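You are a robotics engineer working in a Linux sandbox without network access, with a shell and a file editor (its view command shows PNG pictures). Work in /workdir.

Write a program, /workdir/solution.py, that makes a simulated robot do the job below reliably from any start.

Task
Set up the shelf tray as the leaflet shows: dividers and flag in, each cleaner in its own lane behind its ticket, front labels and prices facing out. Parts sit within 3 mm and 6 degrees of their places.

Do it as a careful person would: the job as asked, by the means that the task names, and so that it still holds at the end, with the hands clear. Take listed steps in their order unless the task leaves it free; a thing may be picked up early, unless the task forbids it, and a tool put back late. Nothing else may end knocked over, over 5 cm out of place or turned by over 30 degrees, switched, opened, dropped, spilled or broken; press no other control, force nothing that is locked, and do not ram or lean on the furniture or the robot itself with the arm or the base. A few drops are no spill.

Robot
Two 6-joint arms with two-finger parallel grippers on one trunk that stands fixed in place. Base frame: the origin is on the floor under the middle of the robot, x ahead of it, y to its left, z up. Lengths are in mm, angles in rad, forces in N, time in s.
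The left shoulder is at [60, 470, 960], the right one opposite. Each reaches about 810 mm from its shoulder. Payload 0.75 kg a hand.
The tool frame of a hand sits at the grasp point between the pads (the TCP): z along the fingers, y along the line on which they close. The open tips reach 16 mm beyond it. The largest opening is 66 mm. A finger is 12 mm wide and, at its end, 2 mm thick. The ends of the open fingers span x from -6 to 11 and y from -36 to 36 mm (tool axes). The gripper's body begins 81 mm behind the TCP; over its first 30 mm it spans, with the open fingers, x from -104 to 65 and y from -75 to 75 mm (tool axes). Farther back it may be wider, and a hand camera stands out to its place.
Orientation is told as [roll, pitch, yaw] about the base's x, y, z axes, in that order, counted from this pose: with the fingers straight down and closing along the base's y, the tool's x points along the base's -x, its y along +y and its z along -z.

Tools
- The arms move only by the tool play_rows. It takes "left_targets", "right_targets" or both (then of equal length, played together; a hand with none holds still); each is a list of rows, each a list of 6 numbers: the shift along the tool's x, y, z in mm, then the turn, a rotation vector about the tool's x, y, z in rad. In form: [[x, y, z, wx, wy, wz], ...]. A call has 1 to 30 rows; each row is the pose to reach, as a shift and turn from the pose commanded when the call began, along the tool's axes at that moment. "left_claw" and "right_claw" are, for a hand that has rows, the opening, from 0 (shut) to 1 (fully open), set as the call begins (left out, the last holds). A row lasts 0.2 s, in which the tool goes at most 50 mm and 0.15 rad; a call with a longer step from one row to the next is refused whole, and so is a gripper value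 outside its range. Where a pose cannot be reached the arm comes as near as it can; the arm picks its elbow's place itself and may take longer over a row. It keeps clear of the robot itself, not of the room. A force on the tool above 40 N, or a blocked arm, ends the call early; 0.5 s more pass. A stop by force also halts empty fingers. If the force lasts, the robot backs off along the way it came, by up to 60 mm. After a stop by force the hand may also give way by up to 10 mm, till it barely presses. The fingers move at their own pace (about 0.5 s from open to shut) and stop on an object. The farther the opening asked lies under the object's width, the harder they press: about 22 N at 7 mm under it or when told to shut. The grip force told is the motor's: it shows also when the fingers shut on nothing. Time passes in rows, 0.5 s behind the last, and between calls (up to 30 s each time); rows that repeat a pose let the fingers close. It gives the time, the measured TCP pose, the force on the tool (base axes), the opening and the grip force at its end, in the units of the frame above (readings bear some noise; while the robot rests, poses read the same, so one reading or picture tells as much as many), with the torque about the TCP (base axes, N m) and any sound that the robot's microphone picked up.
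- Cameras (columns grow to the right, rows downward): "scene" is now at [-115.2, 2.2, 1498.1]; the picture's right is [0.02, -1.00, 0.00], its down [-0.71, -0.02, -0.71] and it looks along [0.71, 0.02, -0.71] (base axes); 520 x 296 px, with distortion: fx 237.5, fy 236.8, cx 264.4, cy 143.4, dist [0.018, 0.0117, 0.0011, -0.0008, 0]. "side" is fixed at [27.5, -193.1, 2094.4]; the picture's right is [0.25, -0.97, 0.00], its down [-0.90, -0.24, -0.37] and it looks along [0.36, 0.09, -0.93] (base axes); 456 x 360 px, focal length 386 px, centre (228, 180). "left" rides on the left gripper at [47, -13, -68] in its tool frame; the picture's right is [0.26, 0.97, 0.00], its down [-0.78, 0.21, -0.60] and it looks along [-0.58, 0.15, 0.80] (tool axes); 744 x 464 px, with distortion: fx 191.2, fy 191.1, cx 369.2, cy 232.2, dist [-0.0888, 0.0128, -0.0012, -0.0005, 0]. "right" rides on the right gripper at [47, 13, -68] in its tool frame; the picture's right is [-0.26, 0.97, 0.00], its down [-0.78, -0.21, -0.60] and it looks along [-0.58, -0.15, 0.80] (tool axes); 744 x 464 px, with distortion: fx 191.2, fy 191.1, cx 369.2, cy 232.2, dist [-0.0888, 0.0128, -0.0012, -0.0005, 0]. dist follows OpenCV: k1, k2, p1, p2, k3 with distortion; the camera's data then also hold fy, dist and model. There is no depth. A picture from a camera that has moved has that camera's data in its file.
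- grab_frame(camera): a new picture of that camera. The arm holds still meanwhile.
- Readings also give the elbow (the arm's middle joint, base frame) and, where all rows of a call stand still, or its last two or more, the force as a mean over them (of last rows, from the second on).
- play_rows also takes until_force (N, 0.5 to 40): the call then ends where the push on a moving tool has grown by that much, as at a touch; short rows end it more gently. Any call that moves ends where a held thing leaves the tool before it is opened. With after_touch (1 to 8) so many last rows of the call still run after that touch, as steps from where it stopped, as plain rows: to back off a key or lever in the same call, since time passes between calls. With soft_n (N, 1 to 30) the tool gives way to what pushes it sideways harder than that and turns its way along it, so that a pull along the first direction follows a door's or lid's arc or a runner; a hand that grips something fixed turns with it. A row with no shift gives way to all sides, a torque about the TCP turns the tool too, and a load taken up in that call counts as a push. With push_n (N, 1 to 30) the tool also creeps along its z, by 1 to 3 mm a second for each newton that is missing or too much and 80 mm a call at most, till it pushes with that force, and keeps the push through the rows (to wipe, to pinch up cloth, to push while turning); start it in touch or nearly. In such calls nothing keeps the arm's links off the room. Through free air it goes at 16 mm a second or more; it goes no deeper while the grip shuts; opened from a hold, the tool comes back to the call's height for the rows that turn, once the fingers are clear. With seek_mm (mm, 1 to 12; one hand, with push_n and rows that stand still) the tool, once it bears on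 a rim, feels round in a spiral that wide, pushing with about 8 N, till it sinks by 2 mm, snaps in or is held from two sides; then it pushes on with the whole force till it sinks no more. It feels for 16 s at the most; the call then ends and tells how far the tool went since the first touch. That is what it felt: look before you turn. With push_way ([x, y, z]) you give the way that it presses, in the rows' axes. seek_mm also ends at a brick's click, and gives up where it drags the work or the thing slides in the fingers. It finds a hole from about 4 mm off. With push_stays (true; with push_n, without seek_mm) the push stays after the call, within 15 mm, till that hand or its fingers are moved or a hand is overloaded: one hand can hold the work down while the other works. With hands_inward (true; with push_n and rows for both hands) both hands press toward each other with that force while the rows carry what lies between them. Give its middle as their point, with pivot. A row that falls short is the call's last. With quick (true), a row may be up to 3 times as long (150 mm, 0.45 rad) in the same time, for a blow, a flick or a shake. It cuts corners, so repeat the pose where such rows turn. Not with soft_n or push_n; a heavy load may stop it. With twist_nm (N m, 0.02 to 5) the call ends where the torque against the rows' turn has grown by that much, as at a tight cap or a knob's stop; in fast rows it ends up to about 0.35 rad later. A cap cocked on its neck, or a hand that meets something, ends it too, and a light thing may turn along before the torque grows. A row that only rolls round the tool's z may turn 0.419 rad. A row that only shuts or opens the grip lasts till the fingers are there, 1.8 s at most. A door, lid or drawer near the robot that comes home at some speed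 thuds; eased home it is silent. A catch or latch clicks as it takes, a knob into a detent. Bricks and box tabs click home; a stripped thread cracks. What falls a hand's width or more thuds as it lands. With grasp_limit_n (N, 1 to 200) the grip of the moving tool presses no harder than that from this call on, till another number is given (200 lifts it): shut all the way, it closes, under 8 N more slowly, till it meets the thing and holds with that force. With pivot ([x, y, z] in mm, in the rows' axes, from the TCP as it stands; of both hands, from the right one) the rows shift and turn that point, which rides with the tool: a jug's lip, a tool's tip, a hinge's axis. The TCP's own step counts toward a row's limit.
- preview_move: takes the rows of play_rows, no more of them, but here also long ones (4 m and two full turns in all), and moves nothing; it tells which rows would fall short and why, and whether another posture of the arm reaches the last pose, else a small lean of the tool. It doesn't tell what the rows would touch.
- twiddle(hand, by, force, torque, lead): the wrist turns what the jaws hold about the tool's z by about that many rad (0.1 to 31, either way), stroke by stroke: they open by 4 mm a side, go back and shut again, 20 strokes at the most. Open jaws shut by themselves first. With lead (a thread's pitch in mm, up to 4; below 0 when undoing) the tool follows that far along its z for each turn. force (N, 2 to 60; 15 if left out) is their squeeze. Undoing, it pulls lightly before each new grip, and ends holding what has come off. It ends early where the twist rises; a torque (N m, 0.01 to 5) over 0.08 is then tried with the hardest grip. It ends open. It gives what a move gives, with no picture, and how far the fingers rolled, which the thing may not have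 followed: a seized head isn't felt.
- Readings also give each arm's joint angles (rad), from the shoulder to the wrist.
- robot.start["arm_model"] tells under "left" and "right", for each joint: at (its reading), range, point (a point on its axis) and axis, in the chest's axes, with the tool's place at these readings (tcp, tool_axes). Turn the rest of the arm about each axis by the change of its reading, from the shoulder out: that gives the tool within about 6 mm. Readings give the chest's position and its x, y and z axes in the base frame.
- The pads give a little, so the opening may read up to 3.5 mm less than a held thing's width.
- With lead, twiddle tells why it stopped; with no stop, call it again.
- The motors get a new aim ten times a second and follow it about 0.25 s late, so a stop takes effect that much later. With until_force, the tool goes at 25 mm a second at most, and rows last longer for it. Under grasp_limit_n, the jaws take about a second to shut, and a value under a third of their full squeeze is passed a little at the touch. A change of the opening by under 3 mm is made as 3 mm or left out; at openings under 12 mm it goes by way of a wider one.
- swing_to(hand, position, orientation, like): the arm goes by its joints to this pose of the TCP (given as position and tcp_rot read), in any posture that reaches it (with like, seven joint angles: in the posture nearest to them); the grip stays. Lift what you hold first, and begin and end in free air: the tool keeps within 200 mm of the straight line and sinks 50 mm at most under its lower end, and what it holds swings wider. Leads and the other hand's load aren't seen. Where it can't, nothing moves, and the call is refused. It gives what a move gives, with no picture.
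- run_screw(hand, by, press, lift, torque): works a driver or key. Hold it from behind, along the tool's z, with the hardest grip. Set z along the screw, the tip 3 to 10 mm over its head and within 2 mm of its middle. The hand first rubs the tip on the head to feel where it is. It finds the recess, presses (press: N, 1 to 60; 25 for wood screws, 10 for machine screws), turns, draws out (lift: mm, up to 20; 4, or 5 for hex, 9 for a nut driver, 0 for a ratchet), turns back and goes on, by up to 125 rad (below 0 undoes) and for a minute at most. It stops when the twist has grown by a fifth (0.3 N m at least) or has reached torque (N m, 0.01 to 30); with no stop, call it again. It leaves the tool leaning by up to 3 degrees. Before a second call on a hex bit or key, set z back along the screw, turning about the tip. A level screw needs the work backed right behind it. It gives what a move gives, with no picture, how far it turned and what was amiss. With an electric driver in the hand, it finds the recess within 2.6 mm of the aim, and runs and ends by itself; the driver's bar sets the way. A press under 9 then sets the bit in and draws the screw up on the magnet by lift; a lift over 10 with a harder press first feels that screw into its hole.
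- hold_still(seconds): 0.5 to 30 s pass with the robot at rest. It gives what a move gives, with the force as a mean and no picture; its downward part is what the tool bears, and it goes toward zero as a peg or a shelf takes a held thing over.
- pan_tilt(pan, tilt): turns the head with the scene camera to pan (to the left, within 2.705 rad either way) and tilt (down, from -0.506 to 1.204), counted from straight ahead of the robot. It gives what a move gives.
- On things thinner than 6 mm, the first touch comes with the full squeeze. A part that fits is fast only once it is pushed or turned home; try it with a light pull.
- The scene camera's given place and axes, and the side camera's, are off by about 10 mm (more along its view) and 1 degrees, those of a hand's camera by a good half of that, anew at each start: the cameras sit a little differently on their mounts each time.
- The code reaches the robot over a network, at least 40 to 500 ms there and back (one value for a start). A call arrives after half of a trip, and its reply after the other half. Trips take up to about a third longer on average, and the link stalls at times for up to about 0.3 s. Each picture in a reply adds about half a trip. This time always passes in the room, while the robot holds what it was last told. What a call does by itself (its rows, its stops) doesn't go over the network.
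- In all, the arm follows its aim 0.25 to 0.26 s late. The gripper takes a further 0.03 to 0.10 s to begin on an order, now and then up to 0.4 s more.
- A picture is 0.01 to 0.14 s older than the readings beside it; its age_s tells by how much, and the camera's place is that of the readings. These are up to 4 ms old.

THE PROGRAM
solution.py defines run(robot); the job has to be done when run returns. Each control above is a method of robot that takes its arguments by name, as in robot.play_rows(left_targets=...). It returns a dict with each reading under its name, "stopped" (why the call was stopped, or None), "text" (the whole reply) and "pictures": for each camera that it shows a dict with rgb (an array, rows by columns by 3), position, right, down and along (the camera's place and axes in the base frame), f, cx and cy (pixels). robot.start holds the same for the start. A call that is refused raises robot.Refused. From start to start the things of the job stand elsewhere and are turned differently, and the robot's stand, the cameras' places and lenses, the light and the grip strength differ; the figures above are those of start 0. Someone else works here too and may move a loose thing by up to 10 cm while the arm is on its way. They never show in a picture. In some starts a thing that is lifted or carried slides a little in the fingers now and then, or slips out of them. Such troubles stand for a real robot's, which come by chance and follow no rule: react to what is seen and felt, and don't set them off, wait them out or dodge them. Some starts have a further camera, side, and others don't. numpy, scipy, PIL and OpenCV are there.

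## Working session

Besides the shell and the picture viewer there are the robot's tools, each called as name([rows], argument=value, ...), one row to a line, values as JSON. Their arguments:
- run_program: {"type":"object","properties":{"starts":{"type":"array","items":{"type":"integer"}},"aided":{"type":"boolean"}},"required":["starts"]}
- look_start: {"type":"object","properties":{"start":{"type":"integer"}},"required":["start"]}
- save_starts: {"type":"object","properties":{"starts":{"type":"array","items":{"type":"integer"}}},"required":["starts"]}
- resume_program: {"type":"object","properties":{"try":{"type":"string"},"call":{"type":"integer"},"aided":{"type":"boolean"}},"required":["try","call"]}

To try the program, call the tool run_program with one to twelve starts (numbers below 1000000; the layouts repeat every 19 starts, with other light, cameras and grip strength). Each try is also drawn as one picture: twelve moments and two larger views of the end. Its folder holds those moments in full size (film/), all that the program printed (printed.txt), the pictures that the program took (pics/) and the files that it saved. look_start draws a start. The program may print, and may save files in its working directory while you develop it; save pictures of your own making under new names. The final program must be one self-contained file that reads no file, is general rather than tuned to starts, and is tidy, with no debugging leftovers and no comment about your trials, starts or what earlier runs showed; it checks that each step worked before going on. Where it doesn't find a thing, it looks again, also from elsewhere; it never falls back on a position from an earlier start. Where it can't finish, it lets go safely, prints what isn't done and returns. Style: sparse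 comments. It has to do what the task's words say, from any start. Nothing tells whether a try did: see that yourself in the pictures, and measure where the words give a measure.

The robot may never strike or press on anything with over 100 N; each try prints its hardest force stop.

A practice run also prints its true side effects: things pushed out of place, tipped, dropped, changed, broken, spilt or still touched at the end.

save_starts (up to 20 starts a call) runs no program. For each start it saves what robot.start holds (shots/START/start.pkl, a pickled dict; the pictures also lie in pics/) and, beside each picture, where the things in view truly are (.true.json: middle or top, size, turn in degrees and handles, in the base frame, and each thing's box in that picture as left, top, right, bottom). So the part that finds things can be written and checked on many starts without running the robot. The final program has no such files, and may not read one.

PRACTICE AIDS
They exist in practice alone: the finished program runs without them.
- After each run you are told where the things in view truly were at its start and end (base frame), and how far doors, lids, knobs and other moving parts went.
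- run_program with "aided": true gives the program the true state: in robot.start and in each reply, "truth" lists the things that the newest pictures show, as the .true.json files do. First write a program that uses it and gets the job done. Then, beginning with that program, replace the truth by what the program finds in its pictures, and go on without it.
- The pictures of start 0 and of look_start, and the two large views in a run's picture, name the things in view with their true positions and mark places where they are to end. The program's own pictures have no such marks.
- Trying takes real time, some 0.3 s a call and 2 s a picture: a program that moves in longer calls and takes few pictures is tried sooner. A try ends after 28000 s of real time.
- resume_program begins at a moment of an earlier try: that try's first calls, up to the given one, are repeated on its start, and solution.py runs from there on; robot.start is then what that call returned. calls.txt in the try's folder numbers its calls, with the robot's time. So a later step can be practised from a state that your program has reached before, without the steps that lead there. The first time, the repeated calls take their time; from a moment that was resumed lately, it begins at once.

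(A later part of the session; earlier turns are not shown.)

```bash
cd /workdir && cat src/d_*.py src/e_*.py src/f_*.py
```

```text
# ---------------------------------------------------------------- filter

class Belief:
    """Joint covariance of the small errors of all nodes."""

    def __init__(self):
        self.P, self.nodes = np.zeros((0, 0)), []

    def add(self, node, sd):
        n = len(self.P)
        self.P = np.pad(self.P, (0, len(sd)))
        self.P[n:, n:] = np.diag(np.square(sd))
        self.nodes.append(node)
        return slice(n, len(self.P))

    def save(self):
        return [node.state for node in self.nodes]

    def load(self, states, change=None):
        for node, state in zip(self.nodes, states):
            node.state = state
            if change is not None:
                node.nudge(change[node.part])

    def absorb(self, J, H, b):
        """Takes in a measurement of J x with information H and gradient b."""
        G = self.P @ J.T @ inv(np.eye(len(J)) + H @ J @ self.P @ J.T)
        self.load(self.save(), G @ b)
        self.P = self.P - G @ H @ J @ self.P
        self.P = (self.P + self.P.T) / 2


class Node:
    """A frame with an uncertain pose on its parent."""

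    def __init__(self, belief, parent, T, sd):
        self.belief, self.parent, self.state, self.jumps = belief, parent, T, 0
        self.part = belief.add(self, sd) if belief else None

    def pose(self):
        return self.parent.pose() @ self.state if self.parent else self.state

    def jacobian(self):
        J = self.parent.jacobian() if self.parent else np.zeros((6, len(self.belief.P)))
        J[:, self.part] += adjoint(self.pose())
        return J

    def against(self, other):
        """Jacobian of this node's pose relative to another, in its own axes."""
        return adjoint(inv(self.pose())) @ (self.jacobian() - (other.jacobian() if other else 0))

    def doubt(self, other):
        J = self.against(other)
        return J @ self.belief.P @ J.T

    def nudge(self, x):
        self.state = self.state @ step(x)

    def loosen(self, sd, axes=np.eye(4)):
        A = adjoint(axes) * sd
        self.belief.P[self.part, self.part] += A @ A.T

    def reset(self, parent, T, sd=0, axes=np.eye(4)):
        self.parent, self.state = parent, T
        self.belief.P[self.part] = self.belief.P[:, self.part] = 0
        self.loosen(sd, axes)

    def pass_to(self, parent):
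        A = np.eye(len(self.belief.P))
        A[self.part] = self.against(parent)
        self.belief.P = A @ self.belief.P @ A.T
        self.state, self.parent = (inv(parent.pose()) if parent else np.eye(4)) @ self.pose(), parent

    def pin(self, T, sd):
        """Takes in that the pose on the parent is T, to within sd."""
        H = np.diag(1 / np.square(sd))
        self.belief.absorb(self.against(self.parent), H, H @ unstep(inv(self.state) @ T))


class Body(Node):
    need = .5

    def __init__(self, belief, name, shape, parent=None, T=np.eye(4), sd=np.zeros(6)):
        super().__init__(belief, parent, T, sd)
        self.name, self.shape = name, shape


# ---------------------------------------------------------------- pictures

OPPONENT = np.array([[.33, .34, .33], [.8, -.8, 0], [.4, .4, -.8]], np.float32).T
SWELL = .25
Match = collections.namedtuple('Match', 'quality step information middle blur')


def tone(rgb):
    """Log brightness and two chromaticities."""
    v = rgb @ OPPONENT
    level = v[..., :1] + 14
    return np.concatenate([np.log(level), v[..., 1:] / level], -1)


def apart(seen, wanted, light=.42):
    width = .075 + .22 * norm(wanted[..., 1:])
    return (seen - wanted) / np.stack(np.broadcast_arrays(light, width, width), -1)


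def unlike(seen, wanted):
    """Distance from a wanted tone, with room for shade."""
    return norm(apart(seen, wanted, np.where(seen[..., 0] < wanted[..., 0], .55, .4)))


def told_pose(picture):
    U, _, V = np.linalg.svd(np.array([picture['right'], picture['down'], picture['along']], float).T)
    return frame(picture['position'], U @ V)


class Shot:
    def __init__(self, picture, camera, things):
        rgb = cv2.GaussianBlur(np.asarray(picture['rgb'], np.float32), (0, 0), .6)
        few = rgb[::4, ::4].reshape(-1, 3)
        level = few.mean(1)
        pale = few[(level >= np.percentile(level, 70)) & (np.ptp(few, axis=1) < .3 * level) & (few.max(1) < 250)]
        self.rgb = rgb * (130 / np.median(pale if len(pale) > 200 else few + 1, 0)).astype(np.float32)
        self.camera, self.things, self.hands = camera, things, []
        self.f = np.array([picture['f'], picture.get('fy', picture['f'])], float)
        self.centre = np.array([picture['cx'], picture['cy']], float)
        self.dist = np.array(picture.get('dist', np.zeros(5)), float)
        self.size = np.array(rgb.shape[1::-1])

    @property
    def bodies(self):
        return self.hands + self.things

    def pixel(self, P, T=None):
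        C = put(inv(self.camera.pose() if T is None else T), P)
        z = np.maximum(C[..., 2], 1e-3)
        x, y = np.clip(C[..., 0] / z, -5, 5), np.clip(C[..., 1] / z, -5, 5)
        r = x * x + y * y
        k1, k2, p1, p2, k3 = self.dist
        d = 1 + r * (k1 + r * (k2 + r * k3))
        uv = np.stack([x * d + 2 * p1 * x * y + p2 * (r + 2 * x * x), y * d + p1 * (r + 2 * y * y) + 2 * p2 * x * y], -1)
        return np.where(((C[..., 2] > 5) & (r < 16))[..., None], uv * self.f + self.centre, -1e3)

    def inside(self, uv, margin=4):
        return ((uv > margin) & (uv < self.size - 1 - margin)).all(-1)

    def read(self, uv, image=None):
        uv = uv.astype(np.float32)
        return cv2.remap(self.rgb if image is None else image, uv[..., 0], uv[..., 1], cv2.INTER_LINEAR,
                         borderMode=cv2.BORDER_REPLICATE)

    def blind(self):
        """The pixels that the hands cover."""
        mask = np.zeros(self.size[::-1], np.uint8)
        for uv in (self.pixel(put(body.pose(), P)) for body in self.hands for P in body.shape.hulls):
            if (uv[:, 0] > -999).sum() > 2:
                cv2.fillConvexPoly(mask, cv2.convexHull(uv[uv[:, 0] > -999].astype(np.int32)), 1)
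        return mask

    def cast(self, P):
        """What the rays through the points P meet first: depth, index of the body, colour."""
        eye = self.camera.pose()[:3, 3]
        rays = unit(P - eye)
        depth, hit, colour = np.full(len(P), np.inf), np.full(len(P), -1), np.tile(np.array(TABLE, float), (len(P), 1))
        for n, body in enumerate(self.bodies):
            T = body.pose()
            t, piece = body.shape.cast(put(inv(T), eye), rays @ T[:3, :3])
            first = t < depth
            depth[first], hit[first], colour[first] = t[first], n, body.shape.colours[piece[first]]
        return depth, hit, colour


class Outline:
    """Points on the visible outlines of some bodies, with what is expected on either side."""

    def __init__(self, shot, bodies, pitch, most=500):
        eye, parts = shot.camera.pose()[:3, 3], []
        for body in bodies:
            T = body.pose()
            local = put(inv(T), eye)
            k, A, B, out = body.shape.outline(local)
            run = np.r_[0, np.cumsum(norm(unit(A - local) - unit(B - local)) * shot.f[0] / pitch)]
            at = np.arange(.5, run[-1])
            i = np.searchsorted(run, at) - 1
            t = ((at - run[i]) / (run[i + 1] - run[i]))[:, None]
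            parts.append((put(T, A[i] + t * (B - A)[i]), out[i] @ T[:3, :3].T, body.shape.colours[body.shape.owner[k[i]]],
                          np.full(len(i), shot.bodies.index(body)), k[i], t))
        self.P, self.out, self.colour, self.body, self.edge, self.t = map(np.concatenate, zip(*parts))
        self.uv = shot.pixel(self.P)
        self.keep(shot.inside(self.uv) & np.isfinite(self.colour[:, 0]))
        J = np.stack([shot.pixel(self.P + .01 * e) - self.uv for e in np.eye(3)], -1) * 100
        along = unit(np.einsum('nij,nj->ni', J, np.cross(self.P - eye, self.out)))
        self.normal = along[:, ::-1] * [-1, 1]
        self.normal *= np.sign(np.einsum('ni,nij,nj->n', self.normal, J, self.out))[:, None]
        self.gain = np.einsum('ni,nij->nj', self.normal, J)
        aside = self.out * (1.3 / np.maximum(norm(self.gain), .05))[:, None]
        depth, hit, colour = (a.reshape(3, len(aside), *a.shape[1:])
                              for a in shot.cast(np.vstack([self.P - aside, self.P + aside, self.P + 3 * aside])))
        same = (hit == self.body) & (colour == self.colour).all(2)
        front = depth < norm(self.P - eye) - 5 * norm(aside) - 1
        covered = front[1] | front[2] & (hit[2] != self.body) | np.isnan(colour[1, :, 0])
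        self.contrast, self.open = apart(tone(np.nan_to_num(colour[1])), tone(self.colour)), hit[1] < 0
        self.keep(same[0] & ~same[1] & ~covered)
        self.keep(np.unique(np.linspace(0, len(self.P) - 1, min(most, len(self.P))).astype(int)))

    def keep(self, which):
        self.__dict__ = {name: value[which] for name, value in self.__dict__.items()}

    def rows(self, T):
        """Outward shift of each point, in pixels, for a small step of the frame T."""
        g = self.gain @ T[:3, :3]
        return np.hstack([g, np.cross(put(inv(T), self.P), g)])

    def evidence(self, shot, reach):
        """Offsets across the outline; edge strength at each, and how well the colours there agree."""
        d = np.arange(-reach, reach + .25, .5)
        line = self.uv[:, None] + d[:, None] * self.normal[:, None]
        side = (self.normal[:, ::-1] * [-1.3, 1.3])[:, None]
        profile = (shot.read(line) + shot.read(line + side) + shot.read(line - side)) / 3
        strength = 2 * norm(gaussian_filter1d(profile @ OPPONENT, 1.3, axis=1, order=1))
        seen, wanted = np.pad(tone(profile), ((0, 0), (3, 3), (0, 0)), 'edge'), tone(self.colour)[:, None].astype(np.float32)
        D, E = unlike(seen, wanted), apart(seen, wanted)
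        agree = (unit(E[:, 6:] - E[:, :-6]) * unit(self.contrast)[:, None]).sum(2)
        sure = np.clip(1.6 * norm(self.contrast) - .4, 0, 1)[:, None]
        gate = .6 * (1 - sure) + sure * np.clip(.2 + agree, 0, 1)
        gate = np.maximum(gate, self.open[:, None] * np.clip(.35 + .7 * (D[:, 6:] - D[:, :-6]), 0, 1))
        return d, strength, np.exp(-D[:, :-6] ** 2 / 6) * gate

    def match(self, shot, width):
        """Offset of the likeliest edge near each point, and the trust in it."""
        d, G, gate = self.evidence(shot, 2 * width + 3)
        worth = np.tanh(G / 6) ** 2 * gate
        peak = (G[:, 1:-1] >= G[:, :-2]) & (G[:, 1:-1] > G[:, 2:])
        score = (worth * G ** .3 * np.exp(-.5 * (d / (1.5 * width + .5)) ** 2))[:, 1:-1] * peak
        i, k = np.arange(len(G)), score.argmax(1) + 1
        a, b, c = G[i, k - 1], G[i, k], G[i, k + 1]
        return d[k] + .5 * np.clip(.5 * (a - c) / np.minimum(a - 2 * b + c, -1e-6), -1, 1), worth[i, k] * peak[i, k - 1]


def sweep(d, S, J, tries=1200):
    """Cross-entropy search for the x, standard normal beforehand, that maximises the mean of S_i(J_i x)."""
    mean, L, best = np.zeros(J.shape[1]), np.eye(J.shape[1]), np.zeros(J.shape[1])
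    rows = np.arange(len(S)) * S.shape[1]
    for _ in range(8):
        w = max(np.sqrt(((J @ L) ** 2).sum(1).mean()) / 2.5, 1.2)
        wide = gaussian_filter1d(maximum_filter1d(S, int(w) * 2 + 1, axis=1), w * .7, axis=1)
        wide[:, 0] = wide[:, -1] = wide.mean(1)
        X = mean + RNG.standard_normal((tries, len(mean))) @ L.T
        X[0] = best
        k = np.clip(((X @ J.T).astype(np.float32) - d[0]) * 2 + .5, 0, len(d) - 1).astype(np.int32)
        top = X[np.argsort(.003 * (X ** 2).sum(1) - wide.ravel()[k + rows].mean(1))[:tries // 25]]
        best, mean, L = top[0], top.mean(0), np.linalg.cholesky(1.3 * np.cov(top.T) + .03 * L @ L.T)
        if w == 1.2:
            break
    return mean


def settle(shot, node, bodies, before, G, L):
    """One descent from the present belief; None if too little is in view."""
    x, scale, blurs = np.zeros(6), 1., []
    for stage in ('sweep', 'sweep', 1.5, 1., .7):
        node.belief.load(before, G @ x)
        if stage == 'sweep' and blurs and blurs[0] < 3:
            continue
        outline = Outline(shot, bodies, 3, 260 if stage == 'sweep' else 600)
        if len(outline.P) < 14:
            return None
        A, gain = outline.rows(node.pose()) @ L, norm(outline.gain)
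        if stage == 'sweep':
            blurs.append(np.percentile(norm(A), 90) * scale)
            if blurs[-1] > 1.2:
                d, strength, gate = outline.evidence(shot, min(70, int(3 * blurs[-1]) + 4))
                x = x + scale * sweep(d, np.tanh(strength / 8) * gate, A * scale)
            scale = min(.35, 4 / blurs[-1] * scale)
            continue
        r, trust = outline.match(shot, stage)
        A, e = np.c_[A, SWELL * np.hypot(1, gain)], np.zeros(7)  # the last unknown is a swelling of the whole outline
        for _ in range(3):
            w = trust / (1 + ((r - A @ e) / (.6 * stage)) ** 2) ** 2 / (.5 + (.35 * gain) ** 2)
            H = (A.T * w) @ A
            e = np.linalg.solve(H + np.eye(7), A.T @ (w * r) - np.r_[x, 0])
        x, r = x + e[:6], r - A @ e
    H = H[:6, :6] - np.outer(H[:6, 6], H[:6, 6]) / (H[6, 6] + 1)
    expected = np.clip(norm(outline.contrast) - .4, .15, 1)
    met = np.minimum(1, 1.6 * trust) * (np.abs(r) < 1 + .2 * gain)
    return Match((expected * met).sum() / (expected.sum() + 2) * (x @ x < 45), x, H,
                 put(inv(node.pose()), outline.P.mean(0)), blurs[0])


def examine(shot, node, bodies):
    """The best of a few descents, and the measurement that it amounts to."""
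    belief, found = node.belief, []
    before, J = belief.save(), node.against(shot.camera)
    L = np.linalg.cholesky(J @ belief.P @ J.T + np.diag(spread(.01, .005) ** 2))
    for _ in range(4):
        new = settle(shot, node, bodies, before, belief.P @ J.T @ inv(L).T, L)
        if new is None:
            break
        again = found and norm(new.step - best.step) < .5
        found.append(new)
        best = max(found, key=lambda match: match.quality - .003 * match.step @ match.step)
        if again or new.blur < 3 or best.quality > .8:
            break
    belief.load(before)
    if not found:
        return None, None
    floor = inv(L) @ adjoint(frame(best.middle)) * spread(.25, .12)
    soften = inv(np.eye(6) + best.information @ floor @ floor.T)
    return best.quality, (inv(L) @ J, soften @ best.information, soften @ (best.information + np.eye(6)) @ best.step)


def fit(shot, node, bodies, need, jump=None):
    """Fits the outlines of bodies by moving node. Returns how well they match; None if they are out of view.

    The filter takes the result in only if the match is as good as needed. With jump, the spread of a sudden slip
    and its axes, such a slip is assumed if it explains the picture clearly better.
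    """
    belief = node.belief
    quality, measurement = examine(shot, node, bodies)
    if jump and quality is not None and quality < .8:
        calm = belief.P.copy()
        node.loosen(*jump)
        rival = examine(shot, node, bodies)
        if (rival[0] or 0) > max(need, quality + .09):
            (quality, measurement), node.jumps = rival, node.jumps + 1
        else:
            belief.P = calm
    if quality and quality >= need:
        belief.absorb(*measurement)
    return quality


# ---------------------------------------------------------------- search

def probes(root, bodies, toward, pitch):
    """Points of some bodies that face a direction, in the root's axes, and their colours."""
    poses = [inv(root.pose()) @ body.pose() for body in bodies]
    P = np.vstack([put(T, body.shape.corners) for T, body in zip(poses, bodies)])
    eye, across = P.mean(0) + 3000 * unit(toward), np.linalg.svd(toward[None])[2][1:]
    flat = (P - P.mean(0)) @ across.T
    u, v = np.meshgrid(*(np.arange(a + pitch / 2, b, pitch) for a, b in zip(flat.min(0), flat.max(0))))
    rays = unit(P.mean(0) + np.c_[u.ravel(), v.ravel()] @ across - eye)
    depth, colour = np.full(len(rays), np.inf), np.full((len(rays), 3), np.nan)
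    for T, body in zip(poses, bodies):
        t, piece = body.shape.cast(put(inv(T), eye), rays @ T[:3, :3])
        first = t < depth
        depth[first], colour[first] = t[first], body.shape.colours[piece[first]]
    seen = np.isfinite(colour[:, 0])
    return eye + rays[seen] * depth[seen, None], colour[seen]


def search(shots, groups, middle, reach, yaws, cell, count):
    """Upright poses at which groups of (points, colour, rival colour, weight) look more like colour than rival."""
    pad = int(max(norm(points[:, :2]).max() for points, *_ in groups) / cell) + 2
    nx, ny = (int(2 * r / cell) + 1 for r in reach)
    x, y = (m - r + cell * np.arange(-pad, n + pad) for m, r, n in zip(middle, reach, (nx, ny)))
    total, layers, masks = np.zeros((len(yaws), nx, ny), np.float32), {}, [shot.blind() for shot in shots]
    for points, colour, rival, weight in groups:
        wanted, votes = tone(np.array([colour, rival], np.float32)), {}
        for point in points:
            level = round(point[2] / 6) * 6
            if level not in layers:
                P = np.stack(np.broadcast_arrays(x[:, None], y, middle[2] + level), -1).reshape(-1, 3)
                pixels = [shot.pixel(P).reshape(len(x), len(y), 2) for shot in shots]
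                layers[level] = [(tone(shot.read(uv)), shot.inside(uv, 0) & (shot.read(uv, mask) == 0))
                                 for shot, uv, mask in zip(shots, pixels, masks)]
            if level not in votes:
                votes[level] = sum(free * (np.exp(-unlike(seen, wanted[0]) ** 2 / 2) - np.exp(-unlike(seen, wanted[1]) ** 2 / 2))
                                   for seen, free in layers[level]).astype(np.float32) * (weight / len(points) / len(shots))
            for layer, (i, j) in zip(total, pad + np.rint((turn(2, yaws) @ point)[:, :2] / cell).astype(int)):
                layer += votes[level][i:i + nx, j:j + ny]
    best, found = total.max(0), []
    for _ in range(count):
        i, j = np.unravel_index(best.argmax(), best.shape)
        found.append((best[i, j], upright(x[i + pad], y[j + pad], middle[2], yaws[total[:, i, j].argmax()])))
        best[np.hypot(x[pad:-pad, None] - x[i + pad], y[pad:-pad] - y[j + pad]) < 30] = -9
    return found


def by_colour(points, colours, most=40):
    groups = []
    for colour in np.unique(colours, axis=0):
        P = points[(colours == colour).all(1)]
        groups.append((P[RNG.permutation(len(P))[:most]], colour, TABLE, np.sqrt(len(P))))
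    return [(P, colour, rival, weight / sum(g[3] for g in groups)) for P, colour, rival, weight in groups]


def read_label(shot, bottle):
    """Evidence that a bottle is truly turned by 0, 2, 4 ... 358 degrees more than believed, from its print."""
    half, (low, high), ground, marks = PRINT[bottle.name]
    A, Z = np.meshgrid(np.arange(0, 360, 2.), np.arange(low, high, 1.5))
    wanted = np.tile(np.float32(ground), A.shape + (1,))
    for a, b, bottom, top, colour in marks:
        wanted[((A - a) % 360 <= b - a) & (Z >= bottom) & (Z < top)] = colour
    T, rows = bottle.pose(), CLEANERS[bottle.name]['rows']
    P, beside = (put(T, surface(rows, rad(A + d), Z).reshape(-1, 3)) for d in (0, 2))
    sight = shot.camera.pose()[:3, 3] - P
    face = (unit(np.cross(beside - P, T[:3, 2])) * unit(sight)).sum(1)
    seen = np.flatnonzero((face > .25) & shot.inside(shot.pixel(P)) & (np.abs((A.ravel() + 90) % 180 - 90) <= half))
    w = np.zeros(len(P))
    if len(seen):
        seen = seen[shot.cast(P[seen])[0] > norm(sight[seen]) - 6]
        w[seen] = 1.5 * norm(beside - P)[seen] * face[seen] * (shot.f[0] / norm(sight[seen])) ** 2
    if w.sum() < 60:
        return np.zeros(180)
    blur = max(1., norm(sight[seen]).mean() / shot.f[0] * .6 / np.sqrt(face[seen].mean()))
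    w = w.reshape(A.shape + (1,))

    def smooth(image, across, along):
        return gaussian_filter(image, (across, along, 0), mode=('nearest', 'wrap', 'nearest'))

    def detail(image):
        rest = (image - smooth(image * w, 10, 20) / cover) * (1, 1.5, 1.5) * np.sqrt(w)
        return rest.ravel() / np.sqrt((rest ** 2).sum() + 1e-4 * w.sum())

    cover, wanted = smooth(w, 10, 20) + 1e-9, tone(smooth(wanted, blur, 1.5 * blur))
    pictures = np.array([detail(tone(shot.read(shot.pixel(P + dz * T[:3, 2]).reshape(A.shape + (2,))))) for dz in range(-4, 5)])
    match = np.zeros(180)
    for k in range(180) if half == 90 else (0, 90):
        match[k] = (pictures @ detail(np.roll(wanted, k, 1))).max()
    return -min(w.sum() / 25, 30) * np.log(1 - np.clip(match, 0, .9) ** 2)
```

```bash
cd /workdir && cat src/g_*.py src/h_*.py
```

```text
# ---------------------------------------------------------------- arms

OPEN, PINCH, WANDER, SEATED = 66., np.array([3.5, 0, 8]), spread(.8, .25), spread((.3, .3, .1), .4)
FINGERS, HAND = {s: Shape(finger_pieces(s)) for s in (-1, 1)}, Shape(hand_pieces())
FINGER_SKIN, HAND_SKIN = {s: shape.skin(9) for s, shape in FINGERS.items()}, HAND.skin(18)
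BALLS = np.array([(0, 0, -5, 38), (0, 35, -45, 35), (0, -35, -45, 35), (0, 50, -93, 42), (0, -50, -93, 42),
                  (45, 0, -85, 35), (-70, 0, -108, 48), (0, 0, -150, 45)], float)


class Stuck(Exception):
    pass


def reading(reply, side):
    roll, pitch, yaw = reply[side + '_tcp_rot']
    return frame(reply[side + '_position'], turn(2, yaw) @ turn(1, pitch) @ turn(0, roll) @ DOWN)


def finger_skin(gap):
    return np.vstack([P + (0, s * gap / 2, 0) for s, P in FINGER_SKIN.items()])


def strides(T):
    """Length of each step of a path of poses, with a turn counted at 300 mm a radian."""
    D = np.diff(T, axis=-3)
    return np.maximum(norm(D[..., :3, 3]), 212 * np.sqrt((D[..., :3, :3] ** 2).sum((-1, -2))))


class Arm(Node):
    """The true tool frame: the motors' reading with offsets of the joints and the tool, and a wander that fades."""

    def __init__(self, belief, robot, side):
        super().__init__(belief, None, np.zeros(18), np.r_[rad([1.3, 1.1, 1.1, 2.5, 1.6, 3]), spread((2, 2, 2.5), .3), WANDER])
        self.robot, self.side, self.held, self.calibrated, self.memo = robot, side, None, False, (None, None, None)
        self.note(robot.start)
        self.aim, self.sag, self.play = self.q, rad([0, -.75, -.4, 0, -.1, 0]), rad([.15, 1.2, .7, .2, .35, .2])
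        self.mount = inv(reading(robot.start, side)) @ told_pose(robot.start['pictures'][side])
        self.camera = Node(belief, self, self.mount, spread((4.6, 3.1, 5.8), .45))

    def note(self, reply):
        self.bow, self.gap = -1 if reply[self.side + '_joint angles'][5] < 0 else 1, reply[self.side + '_finger_gap']
        self.q, self.reply = joints(self.side, reading(reply, self.side), self.bow), reply

    def rest(self):
        """Commands the pose that is read now, so that later rows start from a known one."""
        self.aim = self.q
        position, orientation, like = ([float(x) for x in self.reply[self.side + key]]
                                       for key in ('_position', '_tcp_rot', '_joint angles'))
        with contextlib.suppress(self.robot.Refused):
            self.note(self.robot.swing_to(hand=self.side, position=position, orientation=orientation, like=like))

    def offset(self):
        return step(self.state[6:12] + self.state[12:])

    def tool(self, q):
        return chain(self.side, q + self.state[:6])[-1] @ self.offset()

    def angles(self, T, bow=None):
        return joints(self.side, T @ inv(self.offset()), self.bow if bow is None else bow) - self.state[:6]

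    def pose(self):
        if self.memo[0] is not self.state or self.memo[1] is not self.q:
            self.memo = self.state, self.q, self.tool(self.q)
        return self.memo[2]

    def jacobian(self):
        J, own = np.zeros((6, len(self.belief.P))), adjoint(self.pose())
        screws = [adjoint(T)[:, 3 + axis] for T, axis in zip(chain(self.side, self.q + self.state[:6]), AXES)]
        J[:, self.part] = np.hstack([np.transpose(screws), own, own])
        return J

    def nudge(self, x):
        self.state = self.state + x

    def fade(self, travel):
        keep, i = np.exp(-travel / 300), np.arange(self.part.stop - 6, self.part.stop)
        P = self.belief.P
        P[i] *= keep
        P[:, i] *= keep
        P[i, i] += (1 - keep ** 2) * WANDER ** 2
        self.state = self.state * np.r_[np.ones(12), np.full(6, keep)]

    def balls(self, q):
        """Centres and radii of balls that cover the arm and what it holds."""
        frames, own = chain(self.side, q + self.state[:6]), BALLS
        if self.held:
            own = np.vstack([own, np.c_[put(self.held.state, self.held.balls[:, :3]), self.held.balls[:, 3]]])
        links = [put(frames[k], np.outer(np.linspace(.2, 1, 5), LINKS[k])) for k in (2, 1)]
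        return np.concatenate([put(frames[-1], own[:, :3])] + links, -2), np.r_[own[:, 3], np.full(10, 45.)]

    def fingers(self, parent, T):
        return [Body(None, 'finger', shape, parent, T @ frame((0, s * self.gap / 2, 0))) for s, shape in FINGERS.items()]

    def send(self, aims, **options):
        start = inv(chain(self.side, self.aim)[-1])
        options[self.side + '_targets'] = [unstep(start @ T).tolist() for T in chain(self.side, aims)[-1]]
        reply = self.robot.play_rows(**options)
        self.note(reply)
        whole = not reply['stopped'] and not any('out of reach' in key for key in reply)
        self.aim = aims[-1]
        if not whole:
            self.rest()
        return whole

    def grip(self, opening):
        self.send(np.tile(self.aim, (3, 1)), **{self.side + '_claw': float(opening) / OPEN})

    def follow(self, Q, speed, touching=False, **options):
        """Follows closely spaced joint angles, leading each joint by the lag that its friction gives it."""
        before, lead, aims = self.q, self.aim - self.q, [self.aim]
        side_before = np.clip(2 * (lead - self.sag) / self.play, -1, 1)
        for a, b in zip(np.vstack([before, Q]), Q):
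            lead = np.clip(lead + 25 * (b - a), self.sag - self.play / 2, self.sag + self.play / 2)
            aims.append(b + lead)
        run = np.r_[0, np.cumsum(strides(chain(self.side, np.array(aims))[-1]) + 1e-6)]
        calls = int(run[-1] / speed / 24) + 1
        n = int(run[-1] / speed / calls) + 3
        pace = np.cumsum(np.minimum(np.minimum(np.arange(1, n + 1), np.arange(n, 0, -1)), 3))
        whole = True
        for call in range(calls):
            at = (call + np.r_[pace / pace[-1], 1]) * run[-1] / calls
            whole = whole and self.send(np.transpose([np.interp(at, run, a) for a in np.transpose(aims)]), **options)
        travel = strides(self.tool(np.vstack([before, Q]))).sum()
        self.fade(travel + 4)
        if whole and not touching:
            self.learn(2 * (lead - self.sag) / self.play, side_before, self.q - before, travel < 60)
        return whole

    def learn(self, side, side_before, moved, short):
        """Updates the middle and the width of each joint's dead band from the lag that is left."""
        lag, driven = self.aim - self.q, np.abs(side) > .99
        miss = (lag - self.sag) * side - self.play / 2
        slid = driven & ((moved * side > rad(.05)) | (not short))
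        turned = driven & short & (side * side_before < -.6)
        self.play = np.clip(self.play + np.where(turned, np.where(slid, .5 * miss, np.maximum(miss, 0)), 0), rad(.15), rad(2.2))
        self.sag = np.where(slid, lag - side * self.play / 2, np.clip(self.sag, lag - self.play / 2, lag + self.play / 2))

    def line(self, start, end, n):
        d = unstep(inv(start) @ end)
        return self.angles(np.array([start @ step(d * t) for t in np.arange(1, n + 1) / n]))

    def glide(self, T, speed=8, touching=False):
        """Moves the tool straight to T, or as far as the joints allow."""
        Q = self.line(self.pose(), T, int(strides(np.array([self.pose(), T]))[0] / 3) + 6)
        fine = np.cumprod((slack(Q) > -.08) & (np.abs(np.diff(np.vstack([self.q, Q]), axis=0)).max(1) < .3)).astype(bool)
        return bool(fine.any()) and self.follow(Q[fine], speed, touching) and fine.all()


# ---------------------------------------------------------------- routes

class Room:
    """Distance to the nearest thing, up to 60 mm, on a grid. Each thing counts as solid down to the table."""
    CELL, LOW, SIZE = 4., np.array([100., -840, TABLE_Z]), np.array([170, 420, 100])

    def __init__(self, bodies):
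        height = np.zeros(self.SIZE[:2], np.float32)
        hulls = [(put(body.pose(), P) - self.LOW) / self.CELL for body in bodies for P in body.shape.hulls]
        for P in sorted(hulls, key=lambda P: P[:, 2].max()):
            outline = cv2.convexHull(np.rint(P[:, 1::-1] * 16).astype(np.int32))
            cv2.fillConvexPoly(height, outline, float(P[:, 2].max()), cv2.LINE_8, 4)
        flat = np.array([np.minimum(cv2.distanceTransform((height < level - .3).astype(np.uint8), cv2.DIST_L2, 3), 15) ** 2
                         for level in range(self.SIZE[2])], np.uint8).reshape(self.SIZE[2], -1)
        self.squares = flat.copy()
        for k in range(1, 15):
            np.minimum(self.squares[k:], np.minimum(flat[:-k], 255 - k * k) + np.uint8(k * k), out=self.squares[k:])

    def gaps(self, P):
        i = np.clip(((P - self.LOW) / self.CELL + .5).astype(np.int32), 0, self.SIZE - 1)
        return self.squares[i[..., 2], i[..., 0] * self.SIZE[1] + i[..., 1]]

    def clearance(self, arm, Q, points, others=()):
        """How far an arm in the postures Q, with the given points on its tool, is from things and from some balls."""
        centres, radii = arm.balls(Q)
        gap = np.minimum(np.sqrt(self.gaps(put(arm.tool(Q), points)).min(-1), dtype=float) * self.CELL,
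                         np.sqrt(self.gaps(centres[..., -10:-5, :]).min(-1), dtype=float) * self.CELL - 30)
        for there, size in others:
            apart_ = norm(centres[..., None, :] - there) - radii[:, None] - size
            gap = np.minimum(gap, apart_.min((-1, -2)) - 10)
        return gap


def level(arm, Q):
    """Postures with the same wrist points in which the held thing is upright."""
    T = arm.tool(Q)
    up = T[..., :3, :3] @ arm.held.state[:3, 2]
    axis, cos = np.cross(up, UP), up[..., 2]
    K = np.cross(np.eye(3), axis[..., None, :])
    R = (np.eye(3) + K + K @ K / (1.001 + cos[..., None, None])) @ T[..., :3, :3]
    levelled = arm.angles(frame(T[..., :3, 3] + (R[..., 2] - T[..., :3, 2]) * LINKS[5, 2], R)) - Q
    t = np.linspace(0, 1, Q.shape[-2])[:, None]
    return Q + levelled - (1 - t) * levelled[..., :1, :] - t * levelled[..., -1:, :]


def route(arm, goal, bow, room, points, others):
    """Joint angles along a cheap way to a tool pose, with a leg up, aside and up at either end. None if there is none."""
    def price(Q):
        fine = (slack(Q, .2 if bow == arm.bow else 0).min(-1) > -.06) & (np.abs(np.diff(Q, axis=-2)).max((-1, -2)) < .5)
        Q = np.nan_to_num(Q)
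        gap, length = room.clearance(arm, Q, points, others), strides(arm.tool(Q))
        cost = (length * (1 + (np.maximum(32 - gap[..., 1:], 0) / 7) ** 2)).sum(-1)
        return np.where(fine & (gap.min(-1) > least), cost, np.inf)

    def legs(T, bow, at_random):
        back = -unit(unit((T[:3, 3] - SHOULDER[arm.side]) * (1, 1, 0)) + (1, 0, 0))
        moves = [(up * UP, away * back, more * UP) for up, away, more in [
            (0, 0, 0), (25, 0, 0), (60, 0, 0), (110, 0, 0), (180, 0, 0), (0, 70, 0), (0, 140, 0), (25, 70, 0), (60, 70, 0),
            (110, 70, 0), (110, 140, 0), (180, 140, 0), (0, 70, 70), (12, 100, 130), (25, 140, 70), (60, 140, 110)]]
        if at_random:
            moves = [(120 * up ** 3 * UP, 200 * away * turn(2, 4 * (way - .5)) @ back, 200 * more * UP)
                     for up, away, way, more in RNG.random((90, 4))]
        Q = arm.angles(shifted(T, np.clip(np.arange(25)[:, None] / 8 - np.arange(3), 0, 1) @ np.array(moves)), bow)
        cost = price(Q)
        keep = np.flatnonzero(np.isfinite(cost))[:16]
        return Q[keep], cost[keep]

    def across(a, b, n):
        Q = a[:, None] + np.linspace(0, 1, n)[:, None] * (b - a)[:, None]
        return level(arm, Q) if arm.held else Q

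    ends = np.array([arm.q, arm.angles(goal, bow)])
    if slack(ends[1]) < -.06:
        return None
    least = min(9, room.clearance(arm, ends, points, others).min() - 2.5)
    for attempt in range(5):
        (A, out), (B, home) = legs(arm.pose(), arm.bow, attempt), legs(goal, bow, attempt)
        i, j = (k.ravel() for k in np.indices((len(A), len(B))))
        bound = out[i] + home[j] + strides(arm.tool(np.stack([A[i, -1], B[j, -1]], 1)))[:, 0]
        best, way = np.inf, None
        for batch in np.array_split(np.argsort(bound), len(bound) // 16 + 1):
            if not len(batch) or bound[batch[0]] > best:
                break
            middles = across(A[i[batch], -1], B[j[batch], -1], 40)
            cost = price(middles) + out[i[batch]] + home[j[batch]]
            k = cost.argmin()
            if cost[k] < best:
                best, way = cost[k], np.vstack([A[i[batch[k]], 1:], middles[k], B[j[batch[k]], ::-1]])
        if way is not None:
            return way
    return None


# ---------------------------------------------------------------- what is known of the room

class Part(Body):
    """A thing that goes into the tray, with the ways to hold it."""

    def __init__(self, belief, kind, name, pieces, points, azimuths, tilts, liked, width, opening, depth):
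        super().__init__(belief, name, Shape(pieces))
        self.kind, self.width, self.opening, self.depth, self.skin = kind, width, opening, depth, self.shape.skin(12)
        self.facing = np.zeros(180)
        rows = [(p, a, t, r) for p in points for a in azimuths for t in tilts for r in (0, 180) if t or not r]
        T = np.array([frame(p, attitude(*rad([a, t, r]))) @ frame(-PINCH) for p, a, t, r in rows])
        cost = np.array([((t - liked) / 25) ** 2 + r / 180 * (.4 if kind == 'bottle' else 2) + norm(np.subtract(p, points[0])) / 25
                         for p, a, t, r in rows])
        fits = [self.shape.distance(put(G, finger_skin(width + 3)), 9).min() > -1
                and self.shape.distance(put(G, HAND_SKIN), 9).min() > 5 for G in T]
        bows = (1, -1) if kind == 'flag' else (1,)
        self.grasps, self.bows = np.concatenate([T[fits]] * len(bows)), np.repeat(bows, sum(fits))
        self.costs = np.tile(cost[fits], len(bows)) + 2 * (self.bows < 0)
        size = self.shape.high - self.shape.low
        long = size.argmax()
        radius = norm(np.delete(size, long)) / 2
        self.balls = np.c_[self.shape.middle + np.outer(np.linspace(-.4, .4, 5) * size[long], np.eye(3)[long]), np.full(5, radius)]
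        self.foot = box(*zip(self.shape.low[:2], self.shape.high[:2]), (0,), None)[0] * (.15 if kind == 'flag' else 1)

    def away(self, grasps):
        """Where the open hand waits before it takes hold, relative to the grasp."""
        if self.kind == 'flag':
            return -70 * unit(grasps[..., :3, 2] * (1, 1, 0)) + 10 * UP
        return np.broadcast_to(48 * UP, grasps.shape[:-2] + (3,))


def divider(belief):
    return Part(belief, 'divider', 'divider', divider_pieces(), [(0, 0, 48), (-25, 0, 48)], (0, 180), (0, 15, 25, 35, 45, 55),
                30, 3, 28, BACK_Z - FLOOR_Z)


def ticket(belief):
    return Part(belief, 'ticket', 'ticket', ticket_pieces(WHITE), [(0, y, 36) for y in (0, -8, 8, -16, 16)], (90, -90),
                range(0, 55, 6), 15, 3, 22, FRONT_Z - FLOOR_Z)


def flag(belief):
    return Part(belief, 'flag', 'flag', flag_pieces(), [(0, 0, z) for z in (125, 105, 145, 85)], (0, 90, -90),
                range(40, 91, 5), 65, 9, 40, SOCKET_Z - FLOOR_Z)


def bottle(belief, name):
    low, _, radius, _, y = CLEANERS[name]['cap']
    part = Part(belief, 'bottle', name, bottle_pieces(CLEANERS[name]), [(0, y, low + 8.5)], range(0, 360, 15),
                (0, 20, 35, 48, 60), 15, 2 * radius - 1, 52, 68)
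    part.need = .4 if name == 'toilet cleaner' else .5
    return part


class World:
    def __init__(self, robot):
        self.robot, self.belief = robot, Belief()
        belief = self.belief
        self.left, self.right = self.arms = [Arm(belief, robot, side) for side in ('left', 'right')]
        self.head = Node(belief, None, np.eye(4), np.zeros(6))
        self.eye = Node(belief, self.head, np.eye(4), spread((9, 9, 15), 1.1))
        self.lenses = itertools.cycle([Node(belief, None, np.eye(4), np.zeros(6)) for _ in range(8)])
        self.tray, self.holder, self.carton = (Body(belief, name, Shape(pieces)) for name, pieces in (
            ('tray', tray_pieces()), ('holder', holder_pieces()), ('carton', carton_pieces())))
        self.holder.need = self.carton.need = .43
        self.dividers, self.tickets = [divider(belief) for _ in SLOTS], [ticket(belief) for _ in LANES]
        self.flag, self.bottles = flag(belief), [bottle(belief, name) for name in CLEANERS for _ in range(2)]
        seats = DIVIDER_SEATS + TICKET_SEATS + [(0, 0)]
        for part, (x, y) in zip(self.dividers + self.tickets + [self.flag], seats):
            part.reset(self.holder, frame((x, y, 8)), SEATED)
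        self.known, self.barred, self.rooms = [], [], []

    def other(self, arm):
        return self.right if arm is self.left else self.left

    def group(self, body):
        return [body] + [part for part in self.dividers + self.tickets + [self.flag] + self.bottles if part.parent is body]

    def bar(self, T, x, y, height):
        """Keeps the arms out of a box."""
        body = Body(None, 'barred', Shape([box(x, y, (0, height), UNSEEN)]), None, T)
        self.barred.append(body)
        return body

    def room(self, without=None):
        bodies = [body for body in self.known + self.barred if body is not without and body.parent not in self.arms]
        corners = np.array([put(body.pose(), [body.shape.low, body.shape.high]) for body in bodies])
        for listed, then, room in self.rooms:
            if listed == bodies and np.abs(then - corners).max() < 3:
                return room
        self.rooms = [(bodies, corners, Room(bodies))] + self.rooms[:1]
        return self.rooms[0][2]

    def shoot(self, arm=None):
        """A picture whose camera pose stays in the filter for the next few pictures."""
        name = arm.side if arm else 'scene'
        picture = self.robot.grab_frame(camera=name)['pictures'][name]
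        if arm:
            arm.q = joints(arm.side, told_pose(picture) @ inv(arm.mount), arm.bow)
        else:
            self.head.state = told_pose(picture)
        lens = next(self.lenses)
        lens.reset(arm.camera if arm else self.eye, np.eye(4))
        lens.pass_to(None)
        shot = Shot(picture, lens, self.known)
        shot.raw = picture['rgb']
        for each in self.arms:
            shot.hands += each.fingers(lens, inv(each.camera.state)) if each is arm else each.fingers(None, each.pose()) + [
                Body(None, 'hand', HAND, None, each.pose())]
        return shot

    def calibrate(self, arm, shots):
        """Finds the hand camera's mount from the open fingers, which stay put and dark in all pictures."""
        picture = self.robot.start['pictures'][arm.side]
        shot = Shot({**picture, 'rgb': np.max([picture['rgb']] + [shot.raw for shot in shots], 0)}, arm.camera, [])
        shot.hands = arm.fingers(arm, np.eye(4))
        quality = fit(shot, arm, shot.hands, need=.55)
        for shot in shots:
            shot.hands[:2] = arm.fingers(shot.camera, inv(arm.camera.state))
        return quality is not None and quality >= .55

    def match(self, shot, body):
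        """Fits a body with its load. True if it is found where it is believed, None if it is out of sight."""
        quality = fit(shot, body, [part for part in self.group(body) if part in self.known], body.need)
        return None if quality is None else quality >= body.need

    def put_at(self, body, parent, T, shot, mm, deg):
        """Believes that body stands upright near T, as seen in shot."""
        body.reset(shot.camera, inv(shot.camera.pose()) @ T, spread((mm, mm, 20), (3, 3, deg)), frame(body.shape.middle))
        body.pass_to(parent)
        body.pin(body.state, spread((1e3, 1e3, .3), (.1, .1, 1e3)))

    def clues(self, body, shot, middle):
        if body in self.bottles:
            return by_colour(*probes(body, [body], np.array([-.1, 0, 1]), 4), 16)
        if body is self.carton:
            groups = [(np.array([(-89.7, y, z) for y in np.linspace(-170, 170, 18) for z in (8, 28)]), CARD, TABLE, 1)]
        else:
            groups = by_colour(*probes(body, self.group(body), shot.camera.pose()[:3, 3] - middle, 5))
        low, high = body.shape.low - 18, body.shape.high + 18
        around = [(low[0], y, 0) for y in np.linspace(low[1], high[1], 14)]
        around += [(x, y, 0) for x in np.linspace(low[0], 0, 4) for y in (low[1], high[1])]
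        return groups + [(np.array(around), TABLE, CARD if body is self.carton else GREY, .5)]

    def hunt(self, shots, body, parent, middle, reach, count=6):
        """Searches the pictures for a body and keeps the pose that its outlines bear out best."""
        is_bottle = body in self.bottles
        yaws = rad(np.arange(0, 360, 15) if is_bottle else np.arange(-24, 25, 3))
        found = search(shots, self.clues(body, shots[0], middle), middle, reach, yaws, 3 if is_bottle else 5, count)
        poses = [T @ upright(0, 0, 0, half) for _, T in found if self.vacant(body, T)
                 for half in ((0, np.pi) if is_bottle and body.name == 'floor cleaner' else (0,))]
        group, before = self.group(body), (self.belief.save(), self.belief.P.copy(), body.parent)
        new = [part for part in group if part not in self.known]
        self.known += new
        best, kept = 0, before
        for T in poses:
            self.put_at(body, parent, T, shots[0], *((5, 12) if is_bottle else (12, 4)))
            if max([fit(shot, body, group, body.need) or 0 for shot in shots]) >= body.need:
                score = sum(q - body.need + .12 for q in (fit(shot, body, group, 2) for shot in shots) if q is not None)
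                if score > best:
                    best, kept = score, (self.belief.save(), self.belief.P.copy(), parent)
            self.belief.load(before[0])
            self.belief.P = before[1].copy()
            if best > .3 * len(shots):
                break
        self.belief.load(kept[0])
        self.belief.P, body.parent = kept[1:]
        if not best:
            self.known[:] = [part for part in self.known if part not in new]
        elif is_bottle:
            body.facing[:] = 0
            for shot in shots:
                self.face(shot, body)
        return best > 0

    def vacant(self, body, T):
        others = [part for part in self.known if part is not body and (part in self.bottles) == (body in self.bottles)
                  and part.parent is not body]
        return all(norm(T[:2, 3] - part.pose()[:2, 3]) > (35 if body in self.bottles else 100) for part in others)

    def sure(self, part):
        """Whether the print has shown which way a bottle faces."""
        rivals = np.abs(wrap(rad(2. * (np.arange(180) - part.facing.argmax())))) > .4
        return part.facing.max() - part.facing[rivals].max() > 3

    def face(self, shot, part):
        """Turns the believed pose of a bottle to agree with its print. True once that is beyond doubt."""
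        part.facing = .6 * part.facing + read_label(shot, part)
        k, is_round = part.facing.argmax(), part.name == 'bleach'
        if self.sure(part) and (k or is_round):
            part.facing = np.roll(part.facing, -k)
            part.loosen(spread(0, (0, 0, 10)) if is_round else spread((1, 3, 0), (0, 0, 1)))
            part.state = part.state @ upright(0, 0, 0, rad(2. * k))
            part.pin(part.state, spread(1e3, (1e3, 1e3, 1.5)))
        return self.sure(part)
```

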